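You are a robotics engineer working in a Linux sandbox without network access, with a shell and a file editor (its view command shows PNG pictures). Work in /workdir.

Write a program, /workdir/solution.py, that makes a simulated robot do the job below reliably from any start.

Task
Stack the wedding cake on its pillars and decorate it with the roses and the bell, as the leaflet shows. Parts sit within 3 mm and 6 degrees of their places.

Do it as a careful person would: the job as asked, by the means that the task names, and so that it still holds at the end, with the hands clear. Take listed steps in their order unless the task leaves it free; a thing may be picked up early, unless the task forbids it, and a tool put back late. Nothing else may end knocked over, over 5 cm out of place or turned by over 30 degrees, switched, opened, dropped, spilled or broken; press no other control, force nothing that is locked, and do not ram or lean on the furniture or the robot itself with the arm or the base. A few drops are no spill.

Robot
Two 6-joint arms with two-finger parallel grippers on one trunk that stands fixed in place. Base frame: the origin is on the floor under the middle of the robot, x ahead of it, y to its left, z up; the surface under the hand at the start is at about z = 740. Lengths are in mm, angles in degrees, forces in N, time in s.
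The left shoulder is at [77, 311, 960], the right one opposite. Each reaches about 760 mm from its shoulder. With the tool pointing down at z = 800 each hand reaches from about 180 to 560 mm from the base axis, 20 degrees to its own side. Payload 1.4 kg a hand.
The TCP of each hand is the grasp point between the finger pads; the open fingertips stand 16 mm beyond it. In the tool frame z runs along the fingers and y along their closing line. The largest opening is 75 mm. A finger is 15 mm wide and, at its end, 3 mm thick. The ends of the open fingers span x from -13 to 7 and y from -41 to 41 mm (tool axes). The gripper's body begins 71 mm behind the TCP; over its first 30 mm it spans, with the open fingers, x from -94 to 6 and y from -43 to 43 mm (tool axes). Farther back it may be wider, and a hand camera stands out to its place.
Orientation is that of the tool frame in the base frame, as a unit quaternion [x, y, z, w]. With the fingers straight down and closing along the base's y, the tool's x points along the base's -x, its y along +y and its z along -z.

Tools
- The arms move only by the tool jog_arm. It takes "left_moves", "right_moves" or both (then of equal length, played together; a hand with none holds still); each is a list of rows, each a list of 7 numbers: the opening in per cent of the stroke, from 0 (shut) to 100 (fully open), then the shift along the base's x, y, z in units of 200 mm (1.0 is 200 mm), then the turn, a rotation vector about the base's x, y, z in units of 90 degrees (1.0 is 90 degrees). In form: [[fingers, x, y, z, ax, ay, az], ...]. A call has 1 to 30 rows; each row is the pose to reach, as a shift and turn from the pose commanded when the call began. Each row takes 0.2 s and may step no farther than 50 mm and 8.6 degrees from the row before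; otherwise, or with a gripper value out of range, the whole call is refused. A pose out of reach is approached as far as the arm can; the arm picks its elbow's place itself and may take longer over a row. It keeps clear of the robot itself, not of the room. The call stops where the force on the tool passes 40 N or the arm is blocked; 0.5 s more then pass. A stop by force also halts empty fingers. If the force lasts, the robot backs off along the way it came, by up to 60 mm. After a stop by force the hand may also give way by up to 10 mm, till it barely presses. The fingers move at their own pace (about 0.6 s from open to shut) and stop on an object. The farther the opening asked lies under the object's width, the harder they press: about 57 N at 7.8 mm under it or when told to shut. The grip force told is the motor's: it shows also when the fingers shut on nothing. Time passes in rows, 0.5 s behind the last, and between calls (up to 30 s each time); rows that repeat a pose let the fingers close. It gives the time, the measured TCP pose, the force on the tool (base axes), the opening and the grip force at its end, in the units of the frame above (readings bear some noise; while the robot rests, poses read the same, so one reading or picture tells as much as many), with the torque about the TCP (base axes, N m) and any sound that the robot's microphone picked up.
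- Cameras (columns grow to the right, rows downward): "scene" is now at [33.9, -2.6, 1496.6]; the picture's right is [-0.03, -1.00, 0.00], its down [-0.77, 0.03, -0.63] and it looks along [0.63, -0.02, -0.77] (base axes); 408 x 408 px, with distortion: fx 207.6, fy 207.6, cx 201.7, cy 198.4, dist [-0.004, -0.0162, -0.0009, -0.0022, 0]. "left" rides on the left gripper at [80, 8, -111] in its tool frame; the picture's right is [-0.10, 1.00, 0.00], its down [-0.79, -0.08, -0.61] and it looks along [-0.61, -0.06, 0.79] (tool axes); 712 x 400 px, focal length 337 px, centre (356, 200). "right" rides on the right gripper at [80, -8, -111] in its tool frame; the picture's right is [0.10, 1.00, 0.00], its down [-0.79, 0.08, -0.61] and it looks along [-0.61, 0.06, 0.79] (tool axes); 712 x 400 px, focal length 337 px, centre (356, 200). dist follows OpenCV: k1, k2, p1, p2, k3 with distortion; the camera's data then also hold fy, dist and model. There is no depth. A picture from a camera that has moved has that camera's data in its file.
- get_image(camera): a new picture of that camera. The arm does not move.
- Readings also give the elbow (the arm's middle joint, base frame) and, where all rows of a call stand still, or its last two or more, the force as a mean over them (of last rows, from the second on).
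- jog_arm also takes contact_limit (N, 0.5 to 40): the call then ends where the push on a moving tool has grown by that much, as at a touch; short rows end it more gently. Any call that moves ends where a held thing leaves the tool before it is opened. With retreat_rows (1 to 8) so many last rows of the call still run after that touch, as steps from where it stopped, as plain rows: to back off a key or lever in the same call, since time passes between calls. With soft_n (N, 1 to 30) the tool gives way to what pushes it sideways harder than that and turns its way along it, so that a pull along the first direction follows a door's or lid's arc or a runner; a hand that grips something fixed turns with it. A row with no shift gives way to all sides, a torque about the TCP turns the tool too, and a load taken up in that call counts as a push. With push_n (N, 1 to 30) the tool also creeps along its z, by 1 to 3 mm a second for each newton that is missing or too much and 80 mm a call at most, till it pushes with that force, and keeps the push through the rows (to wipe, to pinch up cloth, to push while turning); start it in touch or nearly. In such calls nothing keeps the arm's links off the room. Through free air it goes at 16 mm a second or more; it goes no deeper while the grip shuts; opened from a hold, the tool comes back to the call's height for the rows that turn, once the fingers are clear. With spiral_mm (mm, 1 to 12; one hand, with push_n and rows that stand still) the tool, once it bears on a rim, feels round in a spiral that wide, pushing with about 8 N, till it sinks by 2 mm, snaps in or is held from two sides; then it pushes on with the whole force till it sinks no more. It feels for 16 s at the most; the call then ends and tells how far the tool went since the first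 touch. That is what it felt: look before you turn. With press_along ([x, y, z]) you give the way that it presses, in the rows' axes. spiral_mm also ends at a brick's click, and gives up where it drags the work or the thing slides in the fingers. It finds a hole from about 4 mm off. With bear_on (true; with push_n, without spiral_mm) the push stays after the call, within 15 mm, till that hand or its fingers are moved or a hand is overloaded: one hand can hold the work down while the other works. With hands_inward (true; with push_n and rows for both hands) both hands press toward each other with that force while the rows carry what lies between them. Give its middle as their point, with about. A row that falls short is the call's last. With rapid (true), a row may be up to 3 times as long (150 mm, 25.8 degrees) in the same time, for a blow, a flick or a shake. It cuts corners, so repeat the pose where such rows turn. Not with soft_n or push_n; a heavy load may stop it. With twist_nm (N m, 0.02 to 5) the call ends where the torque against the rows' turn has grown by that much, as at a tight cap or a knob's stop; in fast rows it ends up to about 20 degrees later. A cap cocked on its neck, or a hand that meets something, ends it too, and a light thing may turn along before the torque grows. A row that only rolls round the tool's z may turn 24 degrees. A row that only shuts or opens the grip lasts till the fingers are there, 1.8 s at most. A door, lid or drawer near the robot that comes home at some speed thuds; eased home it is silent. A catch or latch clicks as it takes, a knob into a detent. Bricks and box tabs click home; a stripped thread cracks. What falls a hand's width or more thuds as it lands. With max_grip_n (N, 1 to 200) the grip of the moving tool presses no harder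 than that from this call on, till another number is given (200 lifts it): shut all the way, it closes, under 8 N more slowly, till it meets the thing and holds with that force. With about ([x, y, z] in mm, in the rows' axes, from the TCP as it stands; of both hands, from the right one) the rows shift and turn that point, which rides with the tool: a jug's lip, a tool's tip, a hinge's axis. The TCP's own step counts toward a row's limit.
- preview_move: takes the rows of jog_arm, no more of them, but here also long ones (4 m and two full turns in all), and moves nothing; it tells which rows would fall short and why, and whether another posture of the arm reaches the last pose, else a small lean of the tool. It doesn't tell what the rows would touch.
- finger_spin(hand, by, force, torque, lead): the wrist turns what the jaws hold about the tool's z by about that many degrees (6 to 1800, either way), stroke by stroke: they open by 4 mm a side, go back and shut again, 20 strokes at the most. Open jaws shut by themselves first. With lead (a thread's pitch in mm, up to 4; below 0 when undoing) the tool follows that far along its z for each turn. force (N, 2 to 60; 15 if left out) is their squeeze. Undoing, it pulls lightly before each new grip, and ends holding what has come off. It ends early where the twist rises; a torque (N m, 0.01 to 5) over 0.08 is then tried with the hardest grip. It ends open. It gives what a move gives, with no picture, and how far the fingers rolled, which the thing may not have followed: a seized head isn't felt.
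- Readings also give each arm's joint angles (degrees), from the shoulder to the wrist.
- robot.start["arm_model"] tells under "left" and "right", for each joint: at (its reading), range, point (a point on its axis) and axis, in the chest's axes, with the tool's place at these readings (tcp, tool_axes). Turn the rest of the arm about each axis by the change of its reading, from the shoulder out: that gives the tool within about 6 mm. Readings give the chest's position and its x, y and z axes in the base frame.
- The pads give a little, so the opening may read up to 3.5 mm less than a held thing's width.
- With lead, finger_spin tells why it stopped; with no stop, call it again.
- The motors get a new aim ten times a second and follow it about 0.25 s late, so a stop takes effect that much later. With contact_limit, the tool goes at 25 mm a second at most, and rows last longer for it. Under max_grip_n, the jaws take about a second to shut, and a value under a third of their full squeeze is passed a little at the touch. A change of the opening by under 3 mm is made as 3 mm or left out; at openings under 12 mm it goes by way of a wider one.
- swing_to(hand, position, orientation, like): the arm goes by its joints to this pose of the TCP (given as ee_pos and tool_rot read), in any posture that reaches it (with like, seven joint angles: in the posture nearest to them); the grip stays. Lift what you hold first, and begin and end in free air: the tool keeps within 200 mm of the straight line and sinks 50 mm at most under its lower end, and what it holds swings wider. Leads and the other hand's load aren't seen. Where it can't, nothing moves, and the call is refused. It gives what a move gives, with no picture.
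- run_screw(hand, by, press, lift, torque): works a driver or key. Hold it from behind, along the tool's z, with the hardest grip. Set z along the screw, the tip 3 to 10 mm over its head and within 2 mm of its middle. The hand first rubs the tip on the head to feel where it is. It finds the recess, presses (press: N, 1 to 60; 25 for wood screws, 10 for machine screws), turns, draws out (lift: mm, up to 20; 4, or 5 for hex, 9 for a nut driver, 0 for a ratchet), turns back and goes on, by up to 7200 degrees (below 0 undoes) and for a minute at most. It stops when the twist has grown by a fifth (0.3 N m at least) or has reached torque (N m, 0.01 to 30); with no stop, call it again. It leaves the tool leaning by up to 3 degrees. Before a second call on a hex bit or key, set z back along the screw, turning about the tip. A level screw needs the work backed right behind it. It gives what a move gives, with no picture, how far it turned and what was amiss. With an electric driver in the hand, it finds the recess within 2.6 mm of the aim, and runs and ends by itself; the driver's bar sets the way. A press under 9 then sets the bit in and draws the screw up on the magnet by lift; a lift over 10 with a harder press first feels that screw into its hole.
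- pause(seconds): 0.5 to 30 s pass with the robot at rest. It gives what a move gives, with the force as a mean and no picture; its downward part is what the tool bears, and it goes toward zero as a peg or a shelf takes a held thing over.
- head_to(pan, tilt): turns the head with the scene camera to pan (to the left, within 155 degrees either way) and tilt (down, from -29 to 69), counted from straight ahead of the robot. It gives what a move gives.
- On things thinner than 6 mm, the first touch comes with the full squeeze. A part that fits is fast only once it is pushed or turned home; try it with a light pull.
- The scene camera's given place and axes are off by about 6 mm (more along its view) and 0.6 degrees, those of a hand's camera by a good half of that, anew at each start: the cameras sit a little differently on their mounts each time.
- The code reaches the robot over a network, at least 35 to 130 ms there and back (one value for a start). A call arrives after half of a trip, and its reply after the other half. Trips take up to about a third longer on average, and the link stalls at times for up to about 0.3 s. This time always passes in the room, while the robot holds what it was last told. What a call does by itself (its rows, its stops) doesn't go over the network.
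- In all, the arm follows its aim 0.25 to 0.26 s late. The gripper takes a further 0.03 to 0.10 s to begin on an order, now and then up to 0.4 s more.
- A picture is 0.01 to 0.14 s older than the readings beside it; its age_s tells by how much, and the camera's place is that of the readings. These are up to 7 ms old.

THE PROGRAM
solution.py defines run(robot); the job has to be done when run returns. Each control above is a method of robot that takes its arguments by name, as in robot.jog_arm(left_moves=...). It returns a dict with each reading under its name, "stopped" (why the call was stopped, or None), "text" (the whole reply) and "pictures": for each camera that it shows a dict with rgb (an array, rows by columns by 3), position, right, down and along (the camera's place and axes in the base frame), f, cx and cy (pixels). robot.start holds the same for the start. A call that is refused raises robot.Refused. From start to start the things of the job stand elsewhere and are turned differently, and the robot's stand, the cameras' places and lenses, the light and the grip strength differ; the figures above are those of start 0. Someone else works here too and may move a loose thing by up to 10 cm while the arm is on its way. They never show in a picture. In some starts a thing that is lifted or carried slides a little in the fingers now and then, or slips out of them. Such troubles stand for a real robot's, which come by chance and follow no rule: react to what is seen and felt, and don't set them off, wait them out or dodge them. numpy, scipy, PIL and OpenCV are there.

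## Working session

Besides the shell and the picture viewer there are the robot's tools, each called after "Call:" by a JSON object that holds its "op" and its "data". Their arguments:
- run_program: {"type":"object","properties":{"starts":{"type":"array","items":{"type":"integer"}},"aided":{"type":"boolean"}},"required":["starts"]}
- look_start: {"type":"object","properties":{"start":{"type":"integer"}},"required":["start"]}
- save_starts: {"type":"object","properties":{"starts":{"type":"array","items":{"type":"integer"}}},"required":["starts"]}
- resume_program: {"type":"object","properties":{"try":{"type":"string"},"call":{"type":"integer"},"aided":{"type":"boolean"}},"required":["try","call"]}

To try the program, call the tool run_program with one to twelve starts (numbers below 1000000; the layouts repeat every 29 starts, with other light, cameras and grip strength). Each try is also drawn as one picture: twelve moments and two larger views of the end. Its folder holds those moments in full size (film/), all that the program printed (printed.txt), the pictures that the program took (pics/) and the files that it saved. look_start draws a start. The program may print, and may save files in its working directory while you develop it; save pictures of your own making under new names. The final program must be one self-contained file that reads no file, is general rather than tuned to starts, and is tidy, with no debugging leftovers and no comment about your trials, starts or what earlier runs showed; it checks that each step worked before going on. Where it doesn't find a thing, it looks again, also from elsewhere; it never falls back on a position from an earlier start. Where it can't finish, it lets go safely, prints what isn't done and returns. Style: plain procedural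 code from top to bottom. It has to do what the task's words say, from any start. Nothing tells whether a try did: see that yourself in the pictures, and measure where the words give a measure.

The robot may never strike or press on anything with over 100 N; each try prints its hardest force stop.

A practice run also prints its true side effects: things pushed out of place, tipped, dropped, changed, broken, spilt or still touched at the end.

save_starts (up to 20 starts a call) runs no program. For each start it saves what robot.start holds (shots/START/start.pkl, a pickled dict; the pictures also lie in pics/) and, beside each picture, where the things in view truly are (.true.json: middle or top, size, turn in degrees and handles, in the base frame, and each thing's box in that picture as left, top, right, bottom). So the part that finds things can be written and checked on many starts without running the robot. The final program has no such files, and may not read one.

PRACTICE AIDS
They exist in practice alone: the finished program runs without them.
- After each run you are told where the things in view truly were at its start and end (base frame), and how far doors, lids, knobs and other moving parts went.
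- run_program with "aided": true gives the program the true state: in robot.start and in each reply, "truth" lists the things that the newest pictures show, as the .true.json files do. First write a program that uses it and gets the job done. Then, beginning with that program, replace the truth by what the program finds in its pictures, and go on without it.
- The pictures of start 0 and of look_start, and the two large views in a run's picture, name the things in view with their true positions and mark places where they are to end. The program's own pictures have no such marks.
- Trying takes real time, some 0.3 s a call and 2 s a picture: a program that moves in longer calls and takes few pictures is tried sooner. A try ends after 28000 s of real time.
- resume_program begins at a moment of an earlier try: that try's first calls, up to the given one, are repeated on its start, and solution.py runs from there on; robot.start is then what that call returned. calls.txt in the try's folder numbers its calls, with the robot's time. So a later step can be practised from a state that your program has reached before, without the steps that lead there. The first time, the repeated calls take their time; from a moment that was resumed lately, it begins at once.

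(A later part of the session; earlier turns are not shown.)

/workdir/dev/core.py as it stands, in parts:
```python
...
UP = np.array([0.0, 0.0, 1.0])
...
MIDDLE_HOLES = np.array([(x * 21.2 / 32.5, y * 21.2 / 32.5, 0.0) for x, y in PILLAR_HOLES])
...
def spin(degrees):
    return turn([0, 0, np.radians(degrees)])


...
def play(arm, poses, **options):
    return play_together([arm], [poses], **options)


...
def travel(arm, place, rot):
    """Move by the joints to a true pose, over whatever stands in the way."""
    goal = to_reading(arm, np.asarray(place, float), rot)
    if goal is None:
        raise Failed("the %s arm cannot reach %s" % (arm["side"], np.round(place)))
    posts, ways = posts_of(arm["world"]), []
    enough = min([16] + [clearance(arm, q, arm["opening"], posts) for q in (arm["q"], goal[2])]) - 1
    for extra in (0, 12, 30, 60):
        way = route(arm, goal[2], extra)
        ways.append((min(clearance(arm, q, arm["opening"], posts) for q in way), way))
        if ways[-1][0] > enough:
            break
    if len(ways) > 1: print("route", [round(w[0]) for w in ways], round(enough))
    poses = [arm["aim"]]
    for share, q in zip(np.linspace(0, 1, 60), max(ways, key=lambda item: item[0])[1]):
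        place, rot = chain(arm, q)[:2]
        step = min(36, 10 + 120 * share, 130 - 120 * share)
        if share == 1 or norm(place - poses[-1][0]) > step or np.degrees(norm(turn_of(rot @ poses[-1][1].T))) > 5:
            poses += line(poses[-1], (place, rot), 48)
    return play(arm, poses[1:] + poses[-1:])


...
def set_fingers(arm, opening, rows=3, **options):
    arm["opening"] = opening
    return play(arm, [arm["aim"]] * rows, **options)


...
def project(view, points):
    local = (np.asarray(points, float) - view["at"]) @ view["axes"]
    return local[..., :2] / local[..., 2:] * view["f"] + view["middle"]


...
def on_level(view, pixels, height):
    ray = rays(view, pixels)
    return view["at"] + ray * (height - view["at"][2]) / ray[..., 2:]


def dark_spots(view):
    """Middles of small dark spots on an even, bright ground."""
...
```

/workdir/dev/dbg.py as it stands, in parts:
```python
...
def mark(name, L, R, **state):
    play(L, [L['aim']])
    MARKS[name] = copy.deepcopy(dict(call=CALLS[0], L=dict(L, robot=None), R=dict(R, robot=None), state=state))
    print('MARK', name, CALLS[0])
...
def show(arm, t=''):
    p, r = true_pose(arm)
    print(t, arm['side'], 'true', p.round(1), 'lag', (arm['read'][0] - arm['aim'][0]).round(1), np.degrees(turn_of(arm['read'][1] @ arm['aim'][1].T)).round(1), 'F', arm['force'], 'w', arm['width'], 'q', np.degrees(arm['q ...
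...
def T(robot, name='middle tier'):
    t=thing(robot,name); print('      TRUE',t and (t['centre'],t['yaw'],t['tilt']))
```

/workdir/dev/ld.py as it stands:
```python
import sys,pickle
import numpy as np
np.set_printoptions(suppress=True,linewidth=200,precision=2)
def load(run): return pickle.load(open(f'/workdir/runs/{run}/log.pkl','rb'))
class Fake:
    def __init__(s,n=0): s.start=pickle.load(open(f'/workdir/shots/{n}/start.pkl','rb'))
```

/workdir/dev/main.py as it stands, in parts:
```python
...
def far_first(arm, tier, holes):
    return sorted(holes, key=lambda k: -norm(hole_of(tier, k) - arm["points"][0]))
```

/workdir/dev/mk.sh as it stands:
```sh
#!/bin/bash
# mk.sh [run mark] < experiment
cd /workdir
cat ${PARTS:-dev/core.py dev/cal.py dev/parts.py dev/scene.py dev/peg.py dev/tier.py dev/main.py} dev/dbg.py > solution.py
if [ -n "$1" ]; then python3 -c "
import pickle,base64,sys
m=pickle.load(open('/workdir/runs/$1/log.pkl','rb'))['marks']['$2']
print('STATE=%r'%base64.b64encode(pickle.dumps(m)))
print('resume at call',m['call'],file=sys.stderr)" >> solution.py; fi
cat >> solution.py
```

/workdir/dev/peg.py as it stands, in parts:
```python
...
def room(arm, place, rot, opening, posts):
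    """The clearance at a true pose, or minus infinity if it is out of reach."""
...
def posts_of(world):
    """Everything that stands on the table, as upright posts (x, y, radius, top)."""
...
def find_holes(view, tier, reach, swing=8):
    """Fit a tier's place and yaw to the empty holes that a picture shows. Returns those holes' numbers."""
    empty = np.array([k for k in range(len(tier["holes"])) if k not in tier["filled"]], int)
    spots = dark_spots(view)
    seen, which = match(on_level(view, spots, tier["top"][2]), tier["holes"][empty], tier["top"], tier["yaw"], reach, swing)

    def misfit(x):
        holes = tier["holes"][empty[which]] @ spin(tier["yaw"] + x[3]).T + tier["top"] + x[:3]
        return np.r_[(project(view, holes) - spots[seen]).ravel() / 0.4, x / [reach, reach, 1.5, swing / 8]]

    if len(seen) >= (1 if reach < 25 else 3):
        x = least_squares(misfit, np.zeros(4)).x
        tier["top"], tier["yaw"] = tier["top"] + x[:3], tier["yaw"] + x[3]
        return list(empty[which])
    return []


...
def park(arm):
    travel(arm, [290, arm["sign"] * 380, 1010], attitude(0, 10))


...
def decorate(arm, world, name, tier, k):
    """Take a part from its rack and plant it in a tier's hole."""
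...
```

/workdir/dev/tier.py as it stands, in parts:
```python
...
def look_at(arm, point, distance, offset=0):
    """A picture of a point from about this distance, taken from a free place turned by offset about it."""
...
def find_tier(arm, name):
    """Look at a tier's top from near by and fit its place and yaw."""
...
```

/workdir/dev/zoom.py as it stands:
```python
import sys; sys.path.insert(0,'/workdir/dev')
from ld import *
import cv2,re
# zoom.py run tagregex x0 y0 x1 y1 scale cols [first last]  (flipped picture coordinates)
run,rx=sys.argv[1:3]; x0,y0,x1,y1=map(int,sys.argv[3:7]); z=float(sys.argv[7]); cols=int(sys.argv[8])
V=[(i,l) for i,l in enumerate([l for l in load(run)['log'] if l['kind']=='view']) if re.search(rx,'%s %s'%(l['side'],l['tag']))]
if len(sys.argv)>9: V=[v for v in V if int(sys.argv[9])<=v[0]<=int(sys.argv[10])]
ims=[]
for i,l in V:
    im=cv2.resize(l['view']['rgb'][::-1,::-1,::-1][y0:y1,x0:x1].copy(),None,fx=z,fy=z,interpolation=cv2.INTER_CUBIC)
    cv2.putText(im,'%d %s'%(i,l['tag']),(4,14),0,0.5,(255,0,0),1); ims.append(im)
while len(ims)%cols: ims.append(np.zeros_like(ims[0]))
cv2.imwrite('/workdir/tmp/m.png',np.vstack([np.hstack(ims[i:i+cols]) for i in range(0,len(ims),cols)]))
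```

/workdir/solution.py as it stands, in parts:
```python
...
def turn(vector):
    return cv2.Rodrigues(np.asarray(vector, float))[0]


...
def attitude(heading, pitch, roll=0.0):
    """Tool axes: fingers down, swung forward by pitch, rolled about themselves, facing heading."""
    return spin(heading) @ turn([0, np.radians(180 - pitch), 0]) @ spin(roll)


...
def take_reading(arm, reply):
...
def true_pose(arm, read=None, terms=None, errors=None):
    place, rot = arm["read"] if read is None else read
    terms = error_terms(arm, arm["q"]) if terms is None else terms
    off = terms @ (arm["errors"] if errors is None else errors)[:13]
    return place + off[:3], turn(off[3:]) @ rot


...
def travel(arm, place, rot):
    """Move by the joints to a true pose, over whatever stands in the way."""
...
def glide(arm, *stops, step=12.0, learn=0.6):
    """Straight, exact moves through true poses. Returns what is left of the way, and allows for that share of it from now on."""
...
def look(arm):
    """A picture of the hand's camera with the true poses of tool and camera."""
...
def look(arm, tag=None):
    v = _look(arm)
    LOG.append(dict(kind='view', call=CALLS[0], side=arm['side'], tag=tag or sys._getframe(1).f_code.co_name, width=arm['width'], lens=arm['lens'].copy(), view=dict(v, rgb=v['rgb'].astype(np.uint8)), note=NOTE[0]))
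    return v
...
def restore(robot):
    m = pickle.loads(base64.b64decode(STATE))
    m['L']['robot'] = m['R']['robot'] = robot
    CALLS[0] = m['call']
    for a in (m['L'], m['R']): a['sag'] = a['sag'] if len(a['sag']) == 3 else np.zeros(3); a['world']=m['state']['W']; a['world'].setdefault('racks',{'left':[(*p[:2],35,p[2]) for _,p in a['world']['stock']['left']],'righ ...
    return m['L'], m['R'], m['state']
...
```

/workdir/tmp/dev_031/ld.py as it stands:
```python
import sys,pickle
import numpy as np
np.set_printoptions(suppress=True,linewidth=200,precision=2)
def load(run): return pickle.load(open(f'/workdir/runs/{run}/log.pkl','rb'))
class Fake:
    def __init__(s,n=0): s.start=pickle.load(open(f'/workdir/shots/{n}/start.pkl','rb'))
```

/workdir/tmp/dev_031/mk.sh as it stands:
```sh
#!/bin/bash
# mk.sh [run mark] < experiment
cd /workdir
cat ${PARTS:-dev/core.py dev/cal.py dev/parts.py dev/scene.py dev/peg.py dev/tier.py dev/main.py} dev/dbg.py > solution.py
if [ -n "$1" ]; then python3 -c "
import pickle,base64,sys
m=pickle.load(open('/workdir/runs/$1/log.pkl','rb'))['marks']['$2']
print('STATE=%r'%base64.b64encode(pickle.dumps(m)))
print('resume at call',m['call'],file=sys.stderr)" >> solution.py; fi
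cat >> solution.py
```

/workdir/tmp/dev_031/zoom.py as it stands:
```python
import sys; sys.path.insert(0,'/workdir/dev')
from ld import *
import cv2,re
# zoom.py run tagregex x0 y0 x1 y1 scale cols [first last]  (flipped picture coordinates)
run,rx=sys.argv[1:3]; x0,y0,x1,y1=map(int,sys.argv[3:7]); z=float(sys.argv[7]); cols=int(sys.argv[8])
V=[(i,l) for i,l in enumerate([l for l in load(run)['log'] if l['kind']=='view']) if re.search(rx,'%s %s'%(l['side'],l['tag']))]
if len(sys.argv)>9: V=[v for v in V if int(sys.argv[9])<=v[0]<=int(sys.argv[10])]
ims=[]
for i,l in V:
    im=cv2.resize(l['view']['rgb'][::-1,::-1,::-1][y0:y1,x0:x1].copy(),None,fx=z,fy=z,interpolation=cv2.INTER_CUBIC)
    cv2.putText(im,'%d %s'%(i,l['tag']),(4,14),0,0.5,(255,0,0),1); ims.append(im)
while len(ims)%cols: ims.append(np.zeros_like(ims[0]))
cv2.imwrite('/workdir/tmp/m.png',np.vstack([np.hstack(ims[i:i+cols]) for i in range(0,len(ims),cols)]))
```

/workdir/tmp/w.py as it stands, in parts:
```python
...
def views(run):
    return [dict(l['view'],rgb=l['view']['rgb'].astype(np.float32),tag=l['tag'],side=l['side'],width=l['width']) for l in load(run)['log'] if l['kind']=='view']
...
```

View /workdir/tmp/m.png

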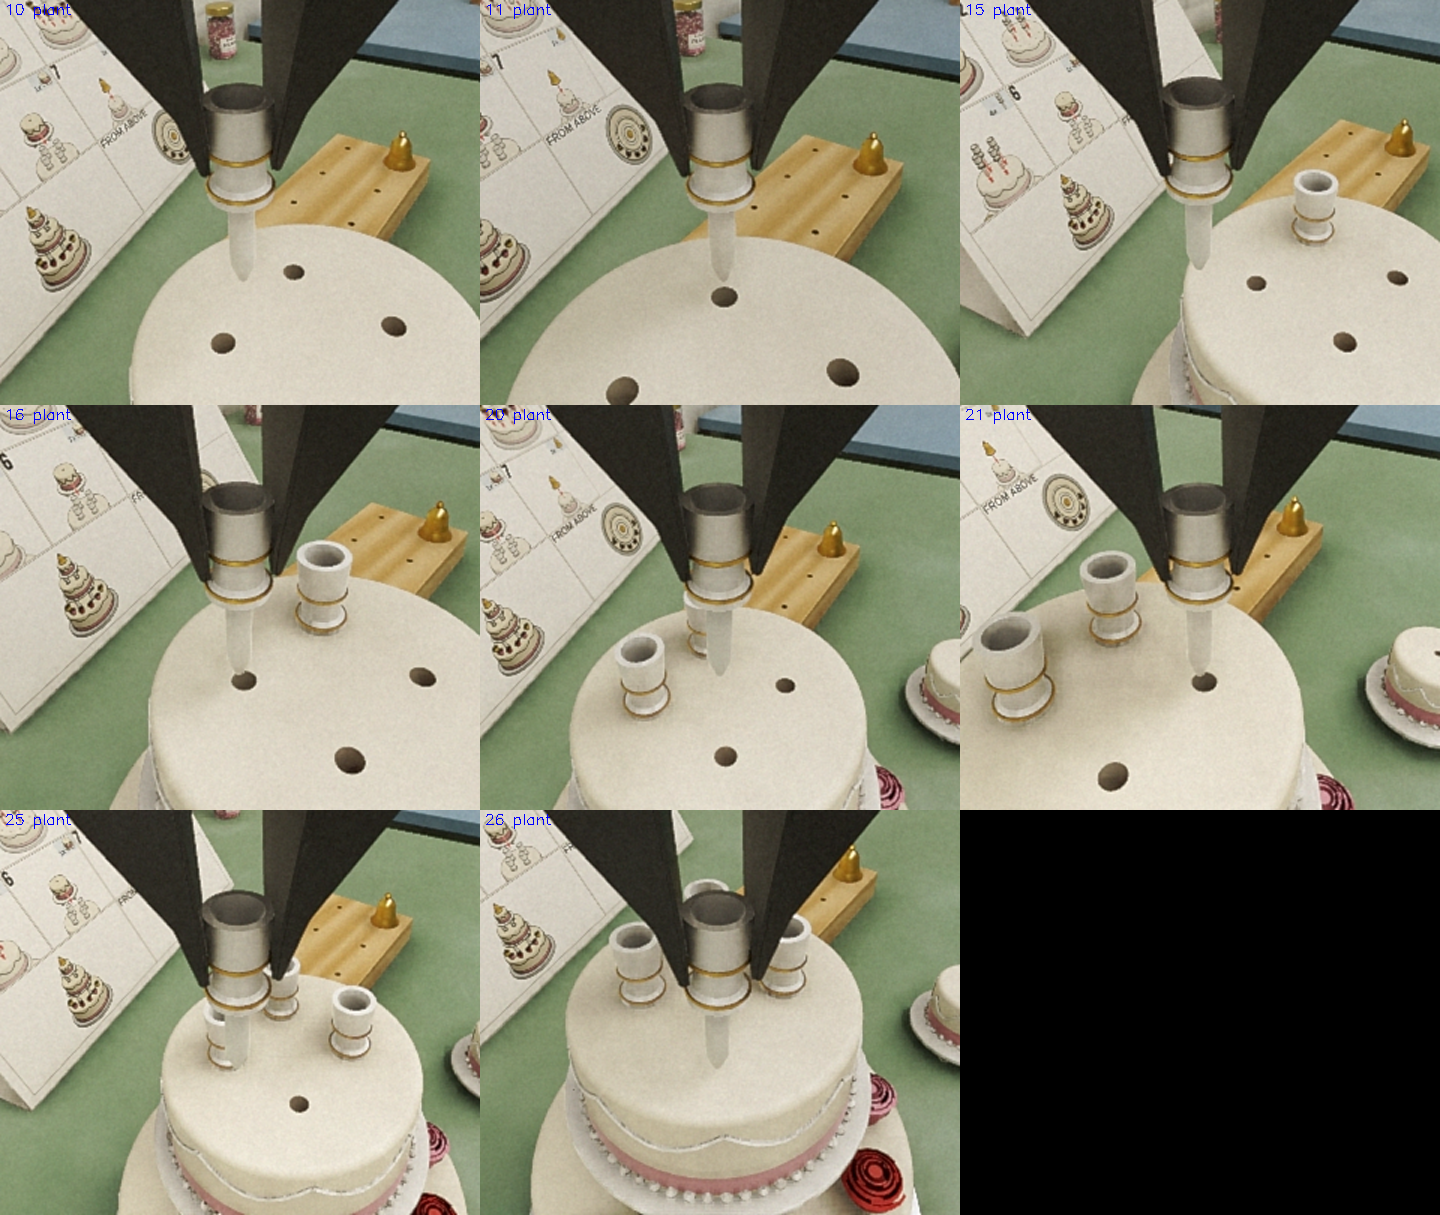

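```bash
cd /workdir; cat > tmp/t2.py <<'E'
exec(open('/workdir/tmp/w.py').read())
D=load('038_start2'); i=-1
print(D['marks']['middle']['L']['errors'],D['marks']['middle']['L']['lens']); print(D['marks']['middle']['R']['errors'])
for l in D['log']:
    if l['kind']=='view':
        i+=1; v=dict(l['view'],rgb=l['view']['rgb'].astype(np.float32))
        if l['tag'] in('plant','decorate'):
            P=on_level(v,dark_spots(v),920); P=P[np.hypot(P[:,0]-384,P[:,1]+44)<60]
            print(i,l['tag'],'read',v['read'][0],'d',v['read'][0]-last['read'][0],'aim',last['aim'][0]-last['read'][0],'q',np.degrees(last['q']).round(),P[:,:2].round(1).tolist())
    else: last=l
E
python3 tmp/t2.py; grep -o '"age_s": [0-9.]*' runs/038_start2/pics/*left.json | tail -12
```

```text
[-1.69  0.4   0.67  3.09  1.81 -3.01 -0.    0.05  0.01  0.53  0.37  0.4   0.12 -0.48 -0.27  0.08] [  78.09    9.05 -110.33]
[ 1.52 -0.76  0.35 -1.54  0.8   1.03  0.    0.06  0.    0.39  0.59  0.4   0.11 -0.25 -0.22 -0.2 ]
10 plant read [ 393.97  -53.58 1023.15] d [-0.63 -0.18 -0.25] aim [-1.72  0.04  0.22] q [46. 30. 60. 58. 87. -0.] [[409.1, -24.0], [364.4, -64.0], [406.9, -66.7]]
11 plant read [ 398.05  -91.47 1001.95] d [-1.45 -1.47 -0.05] aim [1.51 0.2  4.65] q [48. 37. 54. 57. 87.  3.] [[362.7, -64.8], [405.1, -67.6]]
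12 decorate read [ 385.03  -74.92 1007.78] d [-0.37 -0.22 -0.12] aim [1.   0.41 3.7 ] q [48. 32. 60. 56. 89.  4.] [[408.8, -24.0], [364.1, -64.0]]
15 plant read [ 392.25   -4.43 1034.6 ] d [ 0.45 -1.23  2.4 ] aim [-0.25  1.62 -2.07] q [41. 23. 66. 61. 87. -0.] [[363.6, -17.3], [405.2, -19.7], [361.2, -59.1]]
16 plant read [400.99 -43.47 999.07] d [-0.51  0.13 -0.33] aim [ 0.45 -0.09  1.53] q [44. 32. 61. 58. 88.  3.] [[366.0, -20.0], [363.7, -62.5]]
17 decorate read [ 384.42  -36.86 1005.55] d [-0.68  0.14  0.15] aim [1.55 0.84 2.65] q [45. 28. 65. 58. 89.  4.] [[368.1, -19.7], [365.8, -62.5]]
20 plant read [ 352.88  -40.55 1035.5 ] d [-0.62 -0.05 -0.2 ] aim [-1.68  2.44 -4.41] q [48. 23. 66. 61. 87. -0.] [[363.9, -19.7], [361.5, -61.7]]
21 plant read [ 354.47  -84.12 1000.25] d [-0.43 -0.22  0.25] aim [-0.22 -0.16  3.02] q [51. 32. 60. 59. 87.  3.] [[366.1, -22.4]]
22 decorate read [ 345.67  -71.54 1006.69] d [-0.63 -0.24  0.19] aim [0.36 0.99 2.61] q [51. 29. 63. 60. 88.  4.] [[366.3, -23.0]]
25 plant read [ 356.62   -5.34 1033.99] d [-0.58 -0.14 -0.61] aim [-2.15  1.29 -5.03] q [45. 24. 63. 69. 87. -0.] [[356.0, -9.5]]
26 plant read [348.34 -32.05 999.62] d [-0.86 -0.15 -0.08] aim [1.39 1.06 3.55] q [48. 27. 67. 64. 88.  3.] []
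runs/038_start2/pics/442_left.json:"age_s": 0.018
runs/038_start2/pics/445_left.json:"age_s": 0.034
runs/038_start2/pics/456_left.json:"age_s": 0.045
runs/038_start2/pics/459_left.json:"age_s": 0.041
runs/038_start2/pics/461_left.json:"age_s": 0.041
runs/038_start2/pics/466_left.json:"age_s": 0.023
runs/038_start2/pics/470_left.json:"age_s": 0.039
runs/038_start2/pics/480_left.json:"age_s": 0.05
runs/038_start2/pics/483_left.json:"age_s": 0.019
runs/038_start2/pics/485_left.json:"age_s": 0.043
runs/038_start2/pics/491_left.json:"age_s": 0.03
runs/038_start2/pics/494_left.json:"age_s": 0.036
```

```bash
cd /workdir; cat > tmp/t3.py <<'E'
exec(open('/workdir/tmp/w.py').read())
V=views('038_start2'); ims=[]
for i in (20,22,25,26):
    v=V[i]; im=v['rgb'][...,::-1].astype(np.uint8).copy()
    c=np.array([384.5,-43.5,920]); a=np.linspace(0,6.28,60)
    P=np.vstack([MIDDLE_HOLES@spin(-5).T+c, c+np.c_[58*np.cos(a),58*np.sin(a),0*a]])
    for p in project(v,P): cv2.circle(im,tuple(int(x) for x in p.round()),1,(255,0,0),-1)
    for p in dark_spots(v): cv2.circle(im,tuple(int(x) for x in p.round()),9,(0,0,255),1)
    ims.append(im[::-1,::-1]); print(i,np.degrees(np.arccos(-v['tool'][1][2,2])),v['at'],v['tool'][0],dark_spots(v))
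cv2.imwrite('/workdir/tmp/m.png',np.vstack([np.hstack(ims[:2]),np.hstack(ims[2:])]))
E
python3 tmp/t3.py; sed -n '488,496p' runs/038_start2/calls.txt; tail -8 runs/038_start2/calls.txt
```

```text
20 24.577371927807658 [ 289.65   79.59 1086.98] [ 359.08  -14.83 1019.04] [[347.6   35.05]
 [307.87  82.37]
 [184.45  97.64]
 [564.02 180.66]
 [462.02 217.22]]
22 22.518685551220106 [ 283.23   45.75 1062.25] [351.74 -46.27 990.19] [[400.9   45.76]
 [194.96 114.05]
 [575.52 298.26]]
25 18.42046306119388 [ 291.28  104.71 1100.15] [ 360.64   20.31 1020.04] [[630.35   9.53]
 [311.98  73.29]
 [520.37 210.04]]
26 17.35197697938669 [ 284.04   76.88 1067.47] [352.06  -6.76 985.43] [[178.95 151.05]]
434 758.0 s jog_arm
435 761.0 s jog_arm
436 763.6 s jog_arm
437 767.6 s jog_arm
438 767.7 s get_image
439 768.9 s jog_arm
440 771.3 s jog_arm
441 771.4 s get_image
```

View /workdir/tmp/m.png

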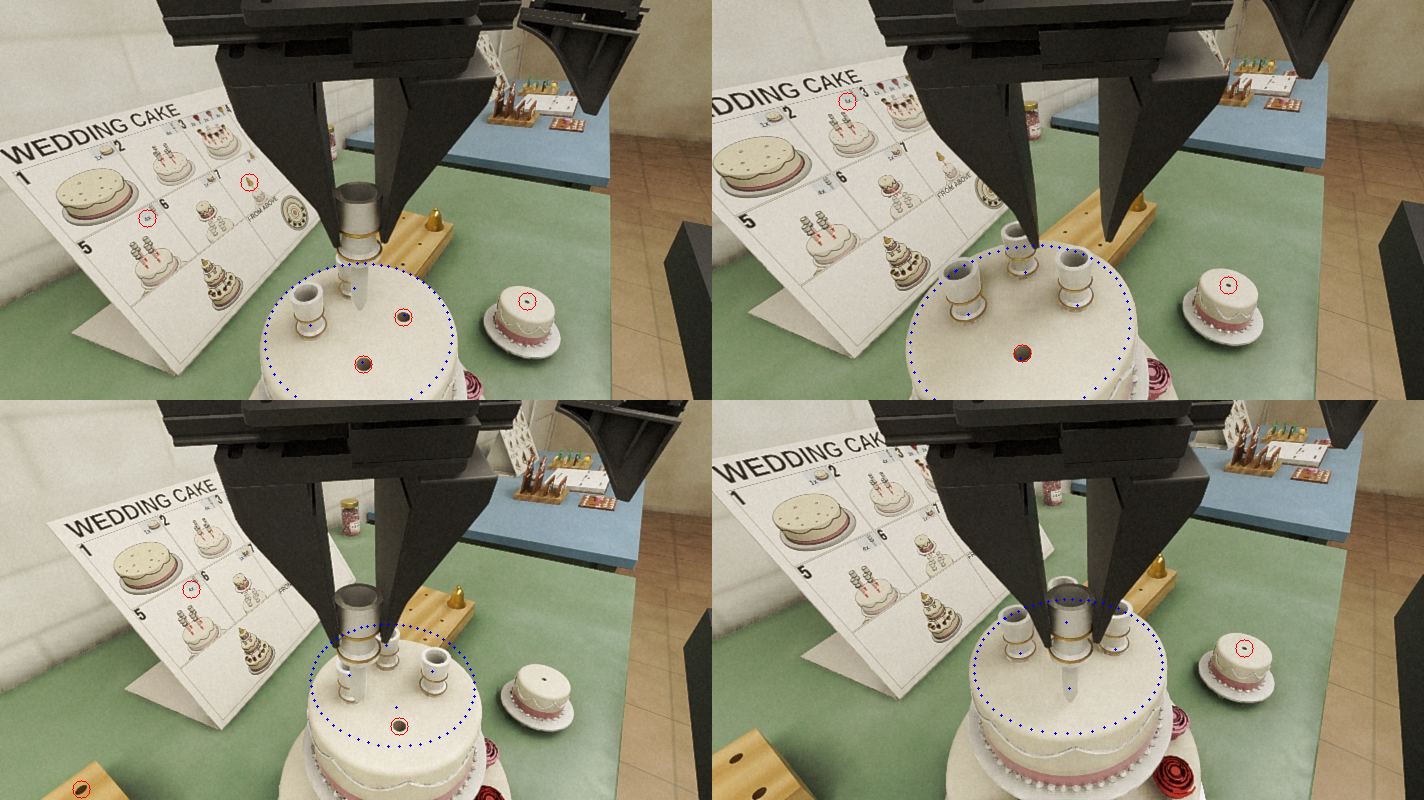

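```bash
cd /workdir; cat > tmp/t3.py <<'E'
exec(open('/workdir/tmp/w.py').read())
V=views('038_start2')
for i,p in ((20,(184.45,97.64)),(22,(194.96,114.05)),(25,(711-544,399-279)),(26,(178.95,151.05))):
    print(i,on_level(V[i],np.array(p),796))
D=load('038_start2')
for l in D['log'][-12:]:
    if l['kind']=='play': print(l['call'],l['read'][0],l['aim'][0],l['force'],np.degrees(l['q']),l['width'])
E
python3 tmp/t3.py; for f in 480 483 491 494; do cat runs/038_start2/pics/${f}_left.json | tr -d '\n '; echo; done
```

```text
20 [ 306.7  -262.33  796.  ]
22 [ 308.9  -270.24  796.  ]
25 [ 298.23 -242.37  796.  ]
26 [ 308.59 -269.7   796.  ]
430 [567.9 253.1 860.7] [568.66 252.67 862.89] [6.2 0.4 0.6] [  3.72  50.73  58.43  57.63  72.42 -60.12] 40.0
432 [578.7 226.5 851. ] [577.13 225.42 848.22] [-4.7  0.  -0.1] [  6.44  53.88  55.07  56.25  72.45 -57.28] 40.0
434 [575.8 221.  821.8] [575.86 221.92 818.45] [1.8 0.2 0.7] [  7.06  55.45  58.75  51.68  72.46 -56.87] 40.0
435 [576.9 221.5 821.4] [575.86 221.92 818.45] [-3.1  1.2 -0.8] [  7.09  55.6   58.56  51.52  72.83 -56.53] 17.9
436 [556.3 266.1 894.6] [555.73 266.34 897.3 ] [ 5.  -0.5  0. ] [  2.32  46.93  57.43  63.08  72.34 -61.03] 17.9
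437 [ 357.2   -5.2 1034.6] [ 355.05   -3.91 1029.57] [ 4.4 -4.4  3.8] [44.79 24.37 62.8  69.37 87.45 -0.37] 17.9
439 [ 344.7  -33.6 1033.6] [ 344.44  -34.25 1031.41] [-3.9  3.9 -3.1] [48.36 29.07 55.83 72.55 87.79  3.09] 17.9
440 [349.2 -31.9 999.7] [ 350.59  -30.84 1003.25] [ 1.8 -3.   1.8] [47.92 27.17 66.63 63.74 88.16  3.05] 17.9
{"position":[273.2,28.2,1067.4],"right":[0.807,0.5905,-0.0067],"down":[0.2502,-0.3316,0.9097],"along":[0.535,-0.7357,-0.4153],"f":336.7,"cx":356.0,"cy":200.0,"age_s":0.05}
{"position":[522.5,360.3,934.0],"right":[0.9392,0.3319,0.0882],"down":[0.0993,-0.5086,0.8553],"along":[0.3287,-0.7945,-0.5106],"f":336.7,"cx":356.0,"cy":200.0,"age_s":0.019}
{"position":[282.3,87.1,1103.4],"right":[0.78,0.6257,0.002],"down":[0.2988,-0.3752,0.8775],"along":[0.5498,-0.6838,-0.4796],"f":336.7,"cx":356.0,"cy":200.0,"age_s":0.03}
{"position":[275.2,59.6,1071.3],"right":[0.7765,0.6299,-0.013],"down":[0.3214,-0.3785,0.868],"along":[0.5419,-0.6782,-0.4964],"f":336.7,"cx":356.0,"cy":200.0,"age_s":0.036}
```

```bash
cd /workdir; dev/mk.sh 038_start2 middle <<'E'
def experiment(robot):
    L,R,S=restore(robot); W=S['W']; take_reading(L,robot.start); L['opening']=0
    L['aim']=[l for l in pickle.loads(base64.b64decode(AIM))]
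    def m(t):
        v=look(L); P=on_level(v,dark_spots(v),920); P=P[np.hypot(P[:,0]-364,P[:,1]+20)<30]
        print(t,P[:,:2].round(1).tolist(),np.degrees(L['q']).round(1),L['force'])
    m('0'); m('1'); robot.pause(seconds=1); m('1s'); robot.pause(seconds=5); m('6s')
    p,r=true_pose(L)
    for t,d in (('up',[0,0,3]),('up',[0,0,10]),('down',[0,0,0]),('fwd',[5,-5,0]),('back',[-10,10,0])):
        glide(L,(p+d,r),step=3,learn=0); m(t)
    for a in (3,8,0,-5,-12,-5,0):
        glide(L,(p,r@turn([0,-np.radians(a),0])),step=4,learn=0); m('pitch %d'%a)
E
python3 - <<'E'
import pickle,base64
l=[l for l in pickle.load(open('/workdir/runs/038_start2/log.pkl','rb'))['log'] if l['kind']=='play' and l['call']==437][0]
open('/workdir/solution.py','a').write('AIM=%r\n'%base64.b64encode(pickle.dumps(l['aim'])))
E
```

```text
resume at call 359
```

Call:
{"op": "resume_program", "data": {"try": "038_start2", "call": 437, "aided": false}}

```text
start 2: the program crashed; ended at 790 s after 24 calls; force stops 0; side effects: wc short1 is still touched; picture: runs/039_start2/film.png
truly, at the start (base frame, mm): bottom tier middle [386.0, -53.0, 778.0], turned -96.0 degrees; middle tier middle [417.0, 221.0, 773.0], turned -66.0 degrees; top tier middle [300.0, -270.0, 768.0], turned -53.0 degrees; bell topper middle [466.0, -411.0, 778.0], turned -91.0 degrees; tall pillar middle [631.0, 276.0, 793.0], turned -88.0 degrees; short pillar middle [577.0, 274.0, 788.0], turned -88.0 degrees; tall pillar middle [632.0, 224.0, 793.0], turned -88.0 degrees; short pillar middle [578.0, 222.0, 788.0], turned -88.0 degrees; tall pillar middle [633.0, 172.0, 793.0], turned -88.0 degrees; short pillar middle [579.0, 170.0, 788.0], turned -88.0 degrees; tall pillar middle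 [635.0, 120.0, 793.0], turned -88.0 degrees; short pillar middle [581.0, 118.0, 788.0], turned -88.0 degrees; rose pick middle [468.0, -351.0, 770.0], turned -91.0 degrees; rose pick middle [528.0, -352.0, 770.0], turned -91.0 degrees; rose pick middle [530.0, -232.0, 770.0], turned -91.0 degrees; rose pick middle [469.0, -291.0, 770.0], turned -91.0 degrees
truly, at the end (base frame, mm): bottom tier middle [386.0, -53.0, 778.0], turned -96.0 degrees; middle tier middle [386.0, -53.0, 888.0], turned -95.0 degrees; top tier middle [300.0, -270.0, 768.0], turned -53.0 degrees; bell topper middle [466.0, -411.0, 778.0], turned -91.0 degrees; tall pillar middle [350.0, -81.0, 820.0], turned -141.0 degrees; short pillar middle [363.0, -72.0, 919.0], turned -84.0 degrees; tall pillar middle [357.0, -17.0, 820.0], turned -135.0 degrees; short pillar middle [363.0, 13.0, 999.0], turned -69.0 degrees; short pillar middle [409.0, -34.0, 919.0], turned -76.0 degrees; tall pillar middle [415.0, -88.0, 820.0], turned -92.0 degrees; short pillar middle [405.0, -76.0, 919.0], turned -82.0 degrees; rose pick middle [364.0, -129.0, 817.0], turned -63.0 degrees; rose pick middle [339.0, 12.0, 817.0], turned -61.0 degrees; rose pick middle [312.0, -23.0, 817.0], turned -78.0 degrees; rose pick middle [307.0, -66.0, 817.0], turned -42.0 degrees; rose pick middle [326.0, -106.0, 817.0], turned -111.0 degrees
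0 [[355.9, -9.5]] [44.8 24.3 62.9 69.3 87.5 -0.4] [ 5.  -4.2  5.1]
1 [[359.0, -13.2]] [44.8 24.3 62.9 69.3 87.5 -0.4] [ 5.  -4.2  5.1]
1s [[367.2, -22.7]] [44.8 24.3 62.9 69.3 87.5 -0.4] [ 5.  -4.2  5.1]
6s [[367.2, -22.5]] [44.8 24.3 62.9 69.3 87.5 -0.4] [ 5.  -4.2  5.1]
TEXT 366 
up [[367.8, -23.2]] [45.2 24.2 62.1 70.1 88.1  0.2] [-4.   3.4 -5.4]
up [[367.2, -22.6]] [44.9 24.6 60.  71.6 87.9 -0.1] [-3.1  3.  -1.5]
down [[367.7, -22.4]] [45.  23.8 63.2 69.3 88.   0.1] [-1.3  0.5 -0.2]
fwd [[367.5, -22.0]] [45.  26.1 60.1 70.2 88.   0.1] [-6.4  6.6 -3.9]
back [[367.5, -23.2]] [44.8 20.4 68.5 67.7 87.9  0.1] [ 1.7 -1.6  1.3]
pitch 3 [[367.1, -22.4]] [44.8 20.5 68.6 64.  87.7 -0.2] [-0.7 -0.6 -0.4]
pitch 8 [[368.2, -22.4]] [44.9 15.4 77.  56.  87.7  0. ] [ 0.7 -1.  -0.9]
pitch 0 [[367.2, -22.4]] [44.7 24.  63.3 68.9 87.7  0. ] [-2.2  1.8 -1.5]
pitch -5 [[367.2, -22.4]] [44.8 30.1 53.6 77.5 88.1 -0.1] [-2.4  2.2 -3.4]
Traceback (most recent call last):
  File "solution.py", line 1169, in run
    try: experiment(Counted(robot))
         ~~~~~~~~~~^^^^^^^^^^^^^^^^
  File "solution.py", line 1185, in experiment
    glide(L,(p,r@turn([0,-np.radians(a),0])),step=4,learn=0); m('pitch %d'%a)
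    ~~~~~^^^^^^^^^^^^^^^^^^^^^^^^^^^^^^^^^^^^^^^^^^^^^^^^^^^
  File "solution.py", line 240, in glide
    stopped = play(arm, guided(arm, [(place + arm["sag"], rot) for place, rot in poses[1:]]))
                        ~~~~~~^^^^^^^^^^^^^^^^^^^^^^^^^^^^^^^^^^^^^^^^^^^^^^^^^^^^^^^^^^^^^^
  File "solution.py", line 225, in guided
    raise Failed("the %s arm cannot reach %s" % (arm["side"], np.round(place)))
<run_path>.Failed: the left arm cannot reach [ 358.   20. 1024.]
```

```bash
cd /workdir; dev/mk.sh 038_start2 middle <<'E'
def experiment(robot):
    L,R,S=restore(robot); W=S['W']; take_reading(L,robot.start); L['opening']=0
    L['aim']=[l for l in pickle.loads(base64.b64decode(AIM))]
    def m(t,n):
        V=[look(L) for _ in range(n)]; out=[]
        for v in V:
            P=on_level(v,dark_spots(v),920); P=P[np.hypot(P[:,0]-364,P[:,1]+20)<30]
            out.append(round(float((P[0,:2]-[367.2,-22.5])@[.68,-.73]),1) if len(P) else None)
        print(t,out)
    m('travel',14)
    p,r=true_pose(L)
    glide(L,(p+[-40,40,0],r),step=20,learn=0); m('glide 20',7)
    glide(L,(p+[0,0,-20],r),step=12,learn=0); m('glide 12',7)
    glide(L,(p+[0,0,-32],r),step=4,learn=0); m('glide 4',5)
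    glide(L,(p,r),step=12,learn=0)
    travel(L,[450,200,1000],attitude(-30,25)); travel(L,p,r); m('travel',9)
E
python3 - <<'E'
import pickle,base64
l=[l for l in pickle.load(open('/workdir/runs/038_start2/log.pkl','rb'))['log'] if l['kind']=='play' and l['call']==437][0]
open('/workdir/solution.py','a').write('AIM=%r\n'%base64.b64encode(pickle.dumps(l['aim'])))
E
```

```text
resume at call 359
```

Call:
{"op": "resume_program", "data": {"try": "038_start2", "call": 437, "aided": false}}

```text
start 2: the program ran to its end; ended at 783 s after 48 calls; force stops 0; side effects: wc short1 is still touched; picture: runs/040_start2/film.png
truly, at the start (base frame, mm): bottom tier middle [386.0, -53.0, 778.0], turned -96.0 degrees; middle tier middle [417.0, 221.0, 773.0], turned -66.0 degrees; top tier middle [300.0, -270.0, 768.0], turned -53.0 degrees; bell topper middle [466.0, -411.0, 778.0], turned -91.0 degrees; tall pillar middle [631.0, 276.0, 793.0], turned -88.0 degrees; short pillar middle [577.0, 274.0, 788.0], turned -88.0 degrees; tall pillar middle [632.0, 224.0, 793.0], turned -88.0 degrees; short pillar middle [578.0, 222.0, 788.0], turned -88.0 degrees; tall pillar middle [633.0, 172.0, 793.0], turned -88.0 degrees; short pillar middle [579.0, 170.0, 788.0], turned -88.0 degrees; tall pillar middle [635.0, 120.0, 793.0], turned -88.0 degrees; short pillar middle [581.0, 118.0, 788.0], turned -88.0 degrees; rose pick middle [468.0, -351.0, 770.0], turned -91.0 degrees; rose pick middle [528.0, -352.0, 770.0], turned -91.0 degrees; rose pick middle [530.0, -232.0, 770.0], turned -91.0 degrees; rose pick middle [469.0, -291.0, 770.0], turned -91.0 degrees
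truly, at the end (base frame, mm): bottom tier middle [386.0, -53.0, 778.0], turned -96.0 degrees; middle tier middle [386.0, -53.0, 888.0], turned -95.0 degrees; top tier middle [300.0, -270.0, 768.0], turned -53.0 degrees; bell topper middle [466.0, -411.0, 778.0], turned -91.0 degrees; tall pillar middle [350.0, -81.0, 820.0], turned -141.0 degrees; short pillar middle [363.0, -72.0, 919.0], turned -84.0 degrees; short pillar middle [367.0, 12.0, 997.0], turned -69.0 degrees; short pillar middle [409.0, -34.0, 919.0], turned -76.0 degrees; tall pillar middle [415.0, -88.0, 820.0], turned -92.0 degrees; short pillar middle [405.0, -76.0, 919.0], turned -82.0 degrees; rose pick middle [364.0, -129.0, 817.0], turned -63.0 degrees; rose pick middle [339.0, 12.0, 817.0], turned -61.0 degrees; rose pick middle [312.0, -23.0, 817.0], turned -78.0 degrees; rose pick middle [307.0, -66.0, 817.0], turned -42.0 degrees; rose pick middle [326.0, -106.0, 817.0], turned -111.0 degrees; rose pick middle [381.0, 27.0, 817.0], turned -1.0 degrees
travel [-17.2, -12.4, -9.2, -4.3, -1.0, 0.1, 0.1, 0.0, 0.1, 0.1, 0.1, 0.1, 0.1, 0.1]
TEXT 374 
glide 20 [None, None, None, None, None, None, None]
glide 12 [-0.6, -0.6, -0.6, -0.6, -0.6, -0.6, -0.7]
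glide 4 [-1.3, -1.3, -1.3, -1.3, -1.3]
travel [-0.2, -0.2, -0.2, -0.1, -0.1, -0.1, -0.2, -0.2, -0.2]
```

```bash
cd /workdir; sed -n '436,452p' runs/040_start2/calls.txt
```

```text
436 763.6 s jog_arm
437 767.6 s jog_arm
438 767.7 s get_image
439 767.8 s get_image
440 767.8 s get_image
441 767.9 s get_image
442 768.0 s get_image
443 768.1 s get_image
444 768.2 s get_image
445 768.3 s get_image
446 768.4 s get_image
447 768.5 s get_image
448 768.6 s get_image
449 768.7 s get_image
450 768.8 s get_image
451 768.9 s get_image
452 770.4 s jog_arm
```

```bash
cd /workdir; python3 - <<'E'
s=open('dev/core.py').read()
s=s.replace("    return play(arm, poses[1:] + poses[-1:])\n","    return play(arm, poses[1:] + poses[-1:] * 5)\n")
open('dev/core.py','w').write(s)
E
dev/mk.sh 038_start2 middle <<'E'
def experiment(robot):
    L,R,S=restore(robot); W=S['W']; M=W['tiers']['middle']; P=W['tiers']['top']
    for k in far_first(L,M,range(4)): decorate(L,W,'short pillar',M,k)
    park(L); mark('shorts',L,R,W=W)
    find_tier(R,'top'); T(robot,'top tier')
    posts=posts_of(dict(W,tiers={k:v for k,v in W['tiers'].items() if k!='top'}))
    g=P['top']-17*UP
    for p in (36,42,48):
        print(p,'pick',[h for h in range(-90,121,10) if room(R,g,attitude(h,p),75,posts)>5],'put',[h for h in range(-90,141,10) if min(room(R,M['top']+z*UP,attitude(h,p),75,posts) for z in (57,100))>5])
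    r=attitude(50,42)
    travel(R,g+60*UP,r); look(R,'above'); glide(R,(g+25*UP,r)); glide(R,(g,r),step=4); look(R,'at')
    set_fingers(R,0,rows=9,max_grip_n=4.5); look(R,'grip'); show(R); T(robot,'top tier')
    p,r=true_pose(R)
    glide(R,(p+15*UP,r),step=4); look(R,'up'); glide(R,(p+60*UP,r)); look(R,'up');  T(robot,'top tier'); mark('topup',L,R,W=W)
    glide(R,(p+220*UP,r)); look(R,'high')
    travel(R,M['top']+90*UP,attitude(50,42)); look(R,'over'); T(robot,'top tier')
    glide(R,(M['top']+76*UP,attitude(50,42))); look(R,'low'); T(robot,'top tier'); show(R)
    look_at(L,M['top']+36*UP,150); mark('topover',L,R,W=W)
E
```

```text
resume at call 359
```

Call:
{"op": "resume_program", "data": {"try": "038_start2", "call": 359, "aided": true}}

```text
start 2: the program crashed; ended at 805 s after 96 calls; force stops 0; side effects: none; picture: runs/041_start2/film.png
truly, at the start (base frame, mm): bottom tier middle [386.0, -53.0, 778.0], turned -96.0 degrees; middle tier middle [417.0, 221.0, 773.0], turned -66.0 degrees; top tier middle [300.0, -270.0, 768.0], turned -53.0 degrees; bell topper middle [466.0, -411.0, 778.0], turned -91.0 degrees; tall pillar middle [631.0, 276.0, 793.0], turned -88.0 degrees; short pillar middle [577.0, 274.0, 788.0], turned -88.0 degrees; tall pillar middle [632.0, 224.0, 793.0], turned -88.0 degrees; short pillar middle [578.0, 222.0, 788.0], turned -88.0 degrees; tall pillar middle [633.0, 172.0, 793.0], turned -88.0 degrees; short pillar middle [579.0, 170.0, 788.0], turned -88.0 degrees; tall pillar middle [635.0, 120.0, 793.0], turned -88.0 degrees; short pillar middle [581.0, 118.0, 788.0], turned -88.0 degrees; rose pick middle [468.0, -351.0, 770.0], turned -91.0 degrees; rose pick middle [528.0, -352.0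, 770.0], turned -91.0 degrees; rose pick middle [530.0, -232.0, 770.0], turned -91.0 degrees; rose pick middle [469.0, -291.0, 770.0], turned -91.0 degrees
truly, at the end (base frame, mm): bottom tier middle [386.0, -53.0, 778.0], turned -96.0 degrees; middle tier middle [386.0, -53.0, 888.0], turned -95.0 degrees; top tier middle [300.0, -270.0, 768.0], turned -53.0 degrees; bell topper middle [466.0, -411.0, 778.0], turned -91.0 degrees; tall pillar middle [350.0, -81.0, 820.0], turned -141.0 degrees; short pillar middle [363.0, -72.0, 919.0], turned -79.0 degrees; tall pillar middle [357.0, -17.0, 820.0], turned -134.0 degrees; short pillar middle [367.0, -29.0, 919.0], turned -68.0 degrees; short pillar middle [409.0, -34.0, 919.0], turned -74.0 degrees; short pillar middle [404.0, -75.0, 919.0], turned -85.0 degrees; rose pick middle [364.0, -129.0, 817.0], turned -63.0 degrees; rose pick middle [339.0, 12.0, 817.0], turned -61.0 degrees; rose pick middle [312.0, -23.0, 817.0], turned -78.0 degrees; rose pick middle [307.0, -66.0, 817.0], turned -42.0 degrees; rose pick middle [326.0, -106.0, 817.0], turned -111.0 degrees; rose pick middle [381.0, 27.0, 817.0], turned -1.0 degrees
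6 -66.37 920.23]
  held 0.51 [ 8.75 -0.8  19.05] [-27.55  -0.88 -50.23] (0.86, array([ 0.31, -1.56])) holes 2 True [405.8  -66.04 920.15]
  start [-0.09 -0.06  0.65] touch [ -0.98   0.57 -14.56]
  rest [ 0.08 -0.11  0.01]
  check 0.50 [ 0.01 -0.12  0.  ]
plan short pillar 0 room 3.5 hold 22 pitch 24 [-60, -43]
  stand 0.80 [566.97 192.73 784.45]
  stand 0.71 [567.14 192.79 784.45]
  took 17.6 [ 6.46  0.   19.51]
  held 0.48 [ 6.62  0.13 20.05] [-23.13  -1.56 -52.4 ] (0.92, array([ 1.69, -1.06])) holes 3 True [409.37 -23.33 920.41]
  held 0.49 [ 6.11 -0.16 20.82] [-22.33  -1.38 -52.75] (0.64, array([ 1.44, -0.81])) holes 3 True [408.67 -23.28 920.21]
  start [-0.89  0.49 -2.31] touch [  0.06   0.62 -16.24]
  rest [-0.08 -0.22  0.03]
  check 0.41 [ 0.11 -0.8   0.  ]
plan short pillar 2 room 3.5 hold 22 pitch 24 [-60, -50]
  stand 0.81 [559.05 298.91 784.45]
  stand 0.75 [559.38 299.31 784.45]
  took 17.6 [ 4.46  0.   19.96]
  held 0.44 [ 4.23 -0.61 20.56] [-23.54  -0.07 -52.24] (0.94, array([ 0.56, -2.44])) holes 2 True [363.97 -64.61 921.46]
  held 0.41 [ 3.79 -0.84 21.18] [-22.89   0.08 -52.53] (0.79, array([ 0.56, -1.56])) holes 1 True [362.98 -64.13 921.43]
  start [-0.27 -1.32  1.91] touch [  0.35   0.62 -11.42]
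  rest [ 0.67 -0.19  0.77]
  check 0.43 [ 0.47 -0.89  0.  ]
plan short pillar 3 room 3.6 hold 22 pitch 18 [-66, -46]
  stand 0.86 [563.7  245.31 784.45]
  stand 0.75 [564.24 244.61 784.45]
  took 17.6 [ 3.99  0.   19.1 ]
  held 0.42 [ 4.46 -0.01 19.7 ] [-18.11  -1.21 -54.35] (0.97, array([ 0.81, -1.56])) holes 1 True [366.64 -21.69 921.45]
  held 0.43 [ 4.16 -0.28 20.16] [-17.57  -0.86 -54.53] (0.46, array([0.19, 1.06])) holes 1 True [365.59 -21.06 921.42]
  start [-1.2  -0.41  0.51] touch [ -0.26   0.34 -14.31]
  rest [-0.05  0.52 -1.71]
  check 0.37 [ 0.89 -0.02  0.  ]
MARK shorts 453
find top [] [ 298.25 -268.72  796.  ] 0
Traceback (most recent call last):
  File "solution.py", line 1169, in run
    try: experiment(Counted(robot))
         ~~~~~~~~~~^^^^^^^^^^^^^^^^
  File "solution.py", line 1178, in experiment
    find_tier(R,'top'); T(robot,'top tier')
    ~~~~~~~~~^^^^^^^^^
  File "solution.py", line 1007, in find_tier
    raise Failed("the %s tier is not to be seen" % name)
<run_path>.Failed: the top tier is not to be seen
```

```bash
cd /workdir; python3 dev/zoom.py 041_start2 'look_at|above|right at|grip|up|high|over|low' 190 100 530 400 1.5 3
```

```text
(no output)
```

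View /workdir/tmp/m.png

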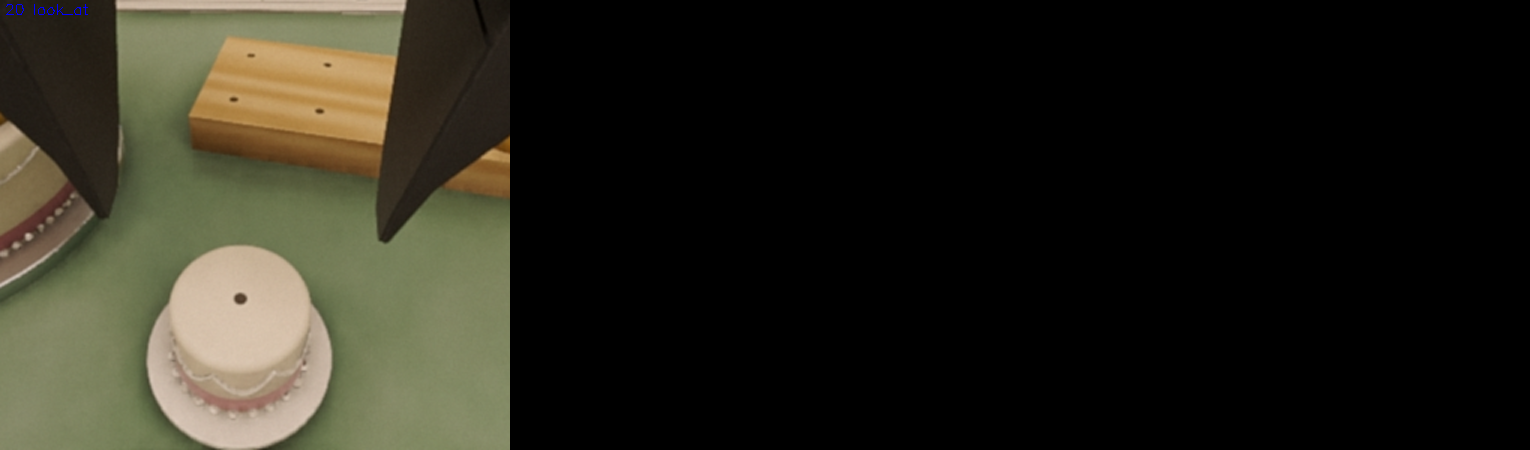

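```bash
cd /workdir; sed -i 's/if len(seen) >= (1 if reach < 25 else 3):/if len(seen) >= (1 if reach < 25 else min(3, len(tier["holes"]))):/' dev/peg.py
dev/mk.sh 041_start2 shorts <<'E'
def experiment(robot):
    L,R,S=restore(robot); W=S['W']; M=W['tiers']['middle']; P=W['tiers']['top']
    find_tier(R,'top'); T(robot,'top tier')
    posts=posts_of(dict(W,tiers={k:v for k,v in W['tiers'].items() if k!='top'}))
    g=P['top']-17*UP
    for p in (36,42,48):
        print(p,'pick',[h for h in range(-90,121,10) if room(R,g,attitude(h,p),75,posts)>5],'put',[h for h in range(-90,141,10) if min(room(R,M['top']+z*UP,attitude(h,p),75,posts) for z in (57,100))>5])
    h=min([h for h in range(-90,121,5) if room(R,g,attitude(h,42),75,posts)>10],key=lambda h:abs(h-50)); print(h)
    r=attitude(h,42)
    travel(R,g+60*UP,r); look(R,'above'); glide(R,(g+25*UP,r)); glide(R,(g,r),step=4); look(R,'at')
    set_fingers(R,0,rows=9,max_grip_n=4.5); look(R,'grip'); show(R); T(robot,'top tier')
    p,r=true_pose(R)
    glide(R,(p+15*UP,r),step=4); look(R,'up'); glide(R,(p+60*UP,r)); look(R,'up');  T(robot,'top tier'); mark('topup',L,R,W=W)
    glide(R,(p+220*UP,r)); look(R,'high')
    travel(R,M['top']+90*UP,attitude(50,42)); look(R,'over'); T(robot,'top tier')
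    glide(R,(M['top']+76*UP,attitude(50,42))); look(R,'low'); T(robot,'top tier'); show(R)
    look_at(L,M['top']+36*UP,150); mark('topover',L,R,W=W)
E
```

```text
resume at call 453
```

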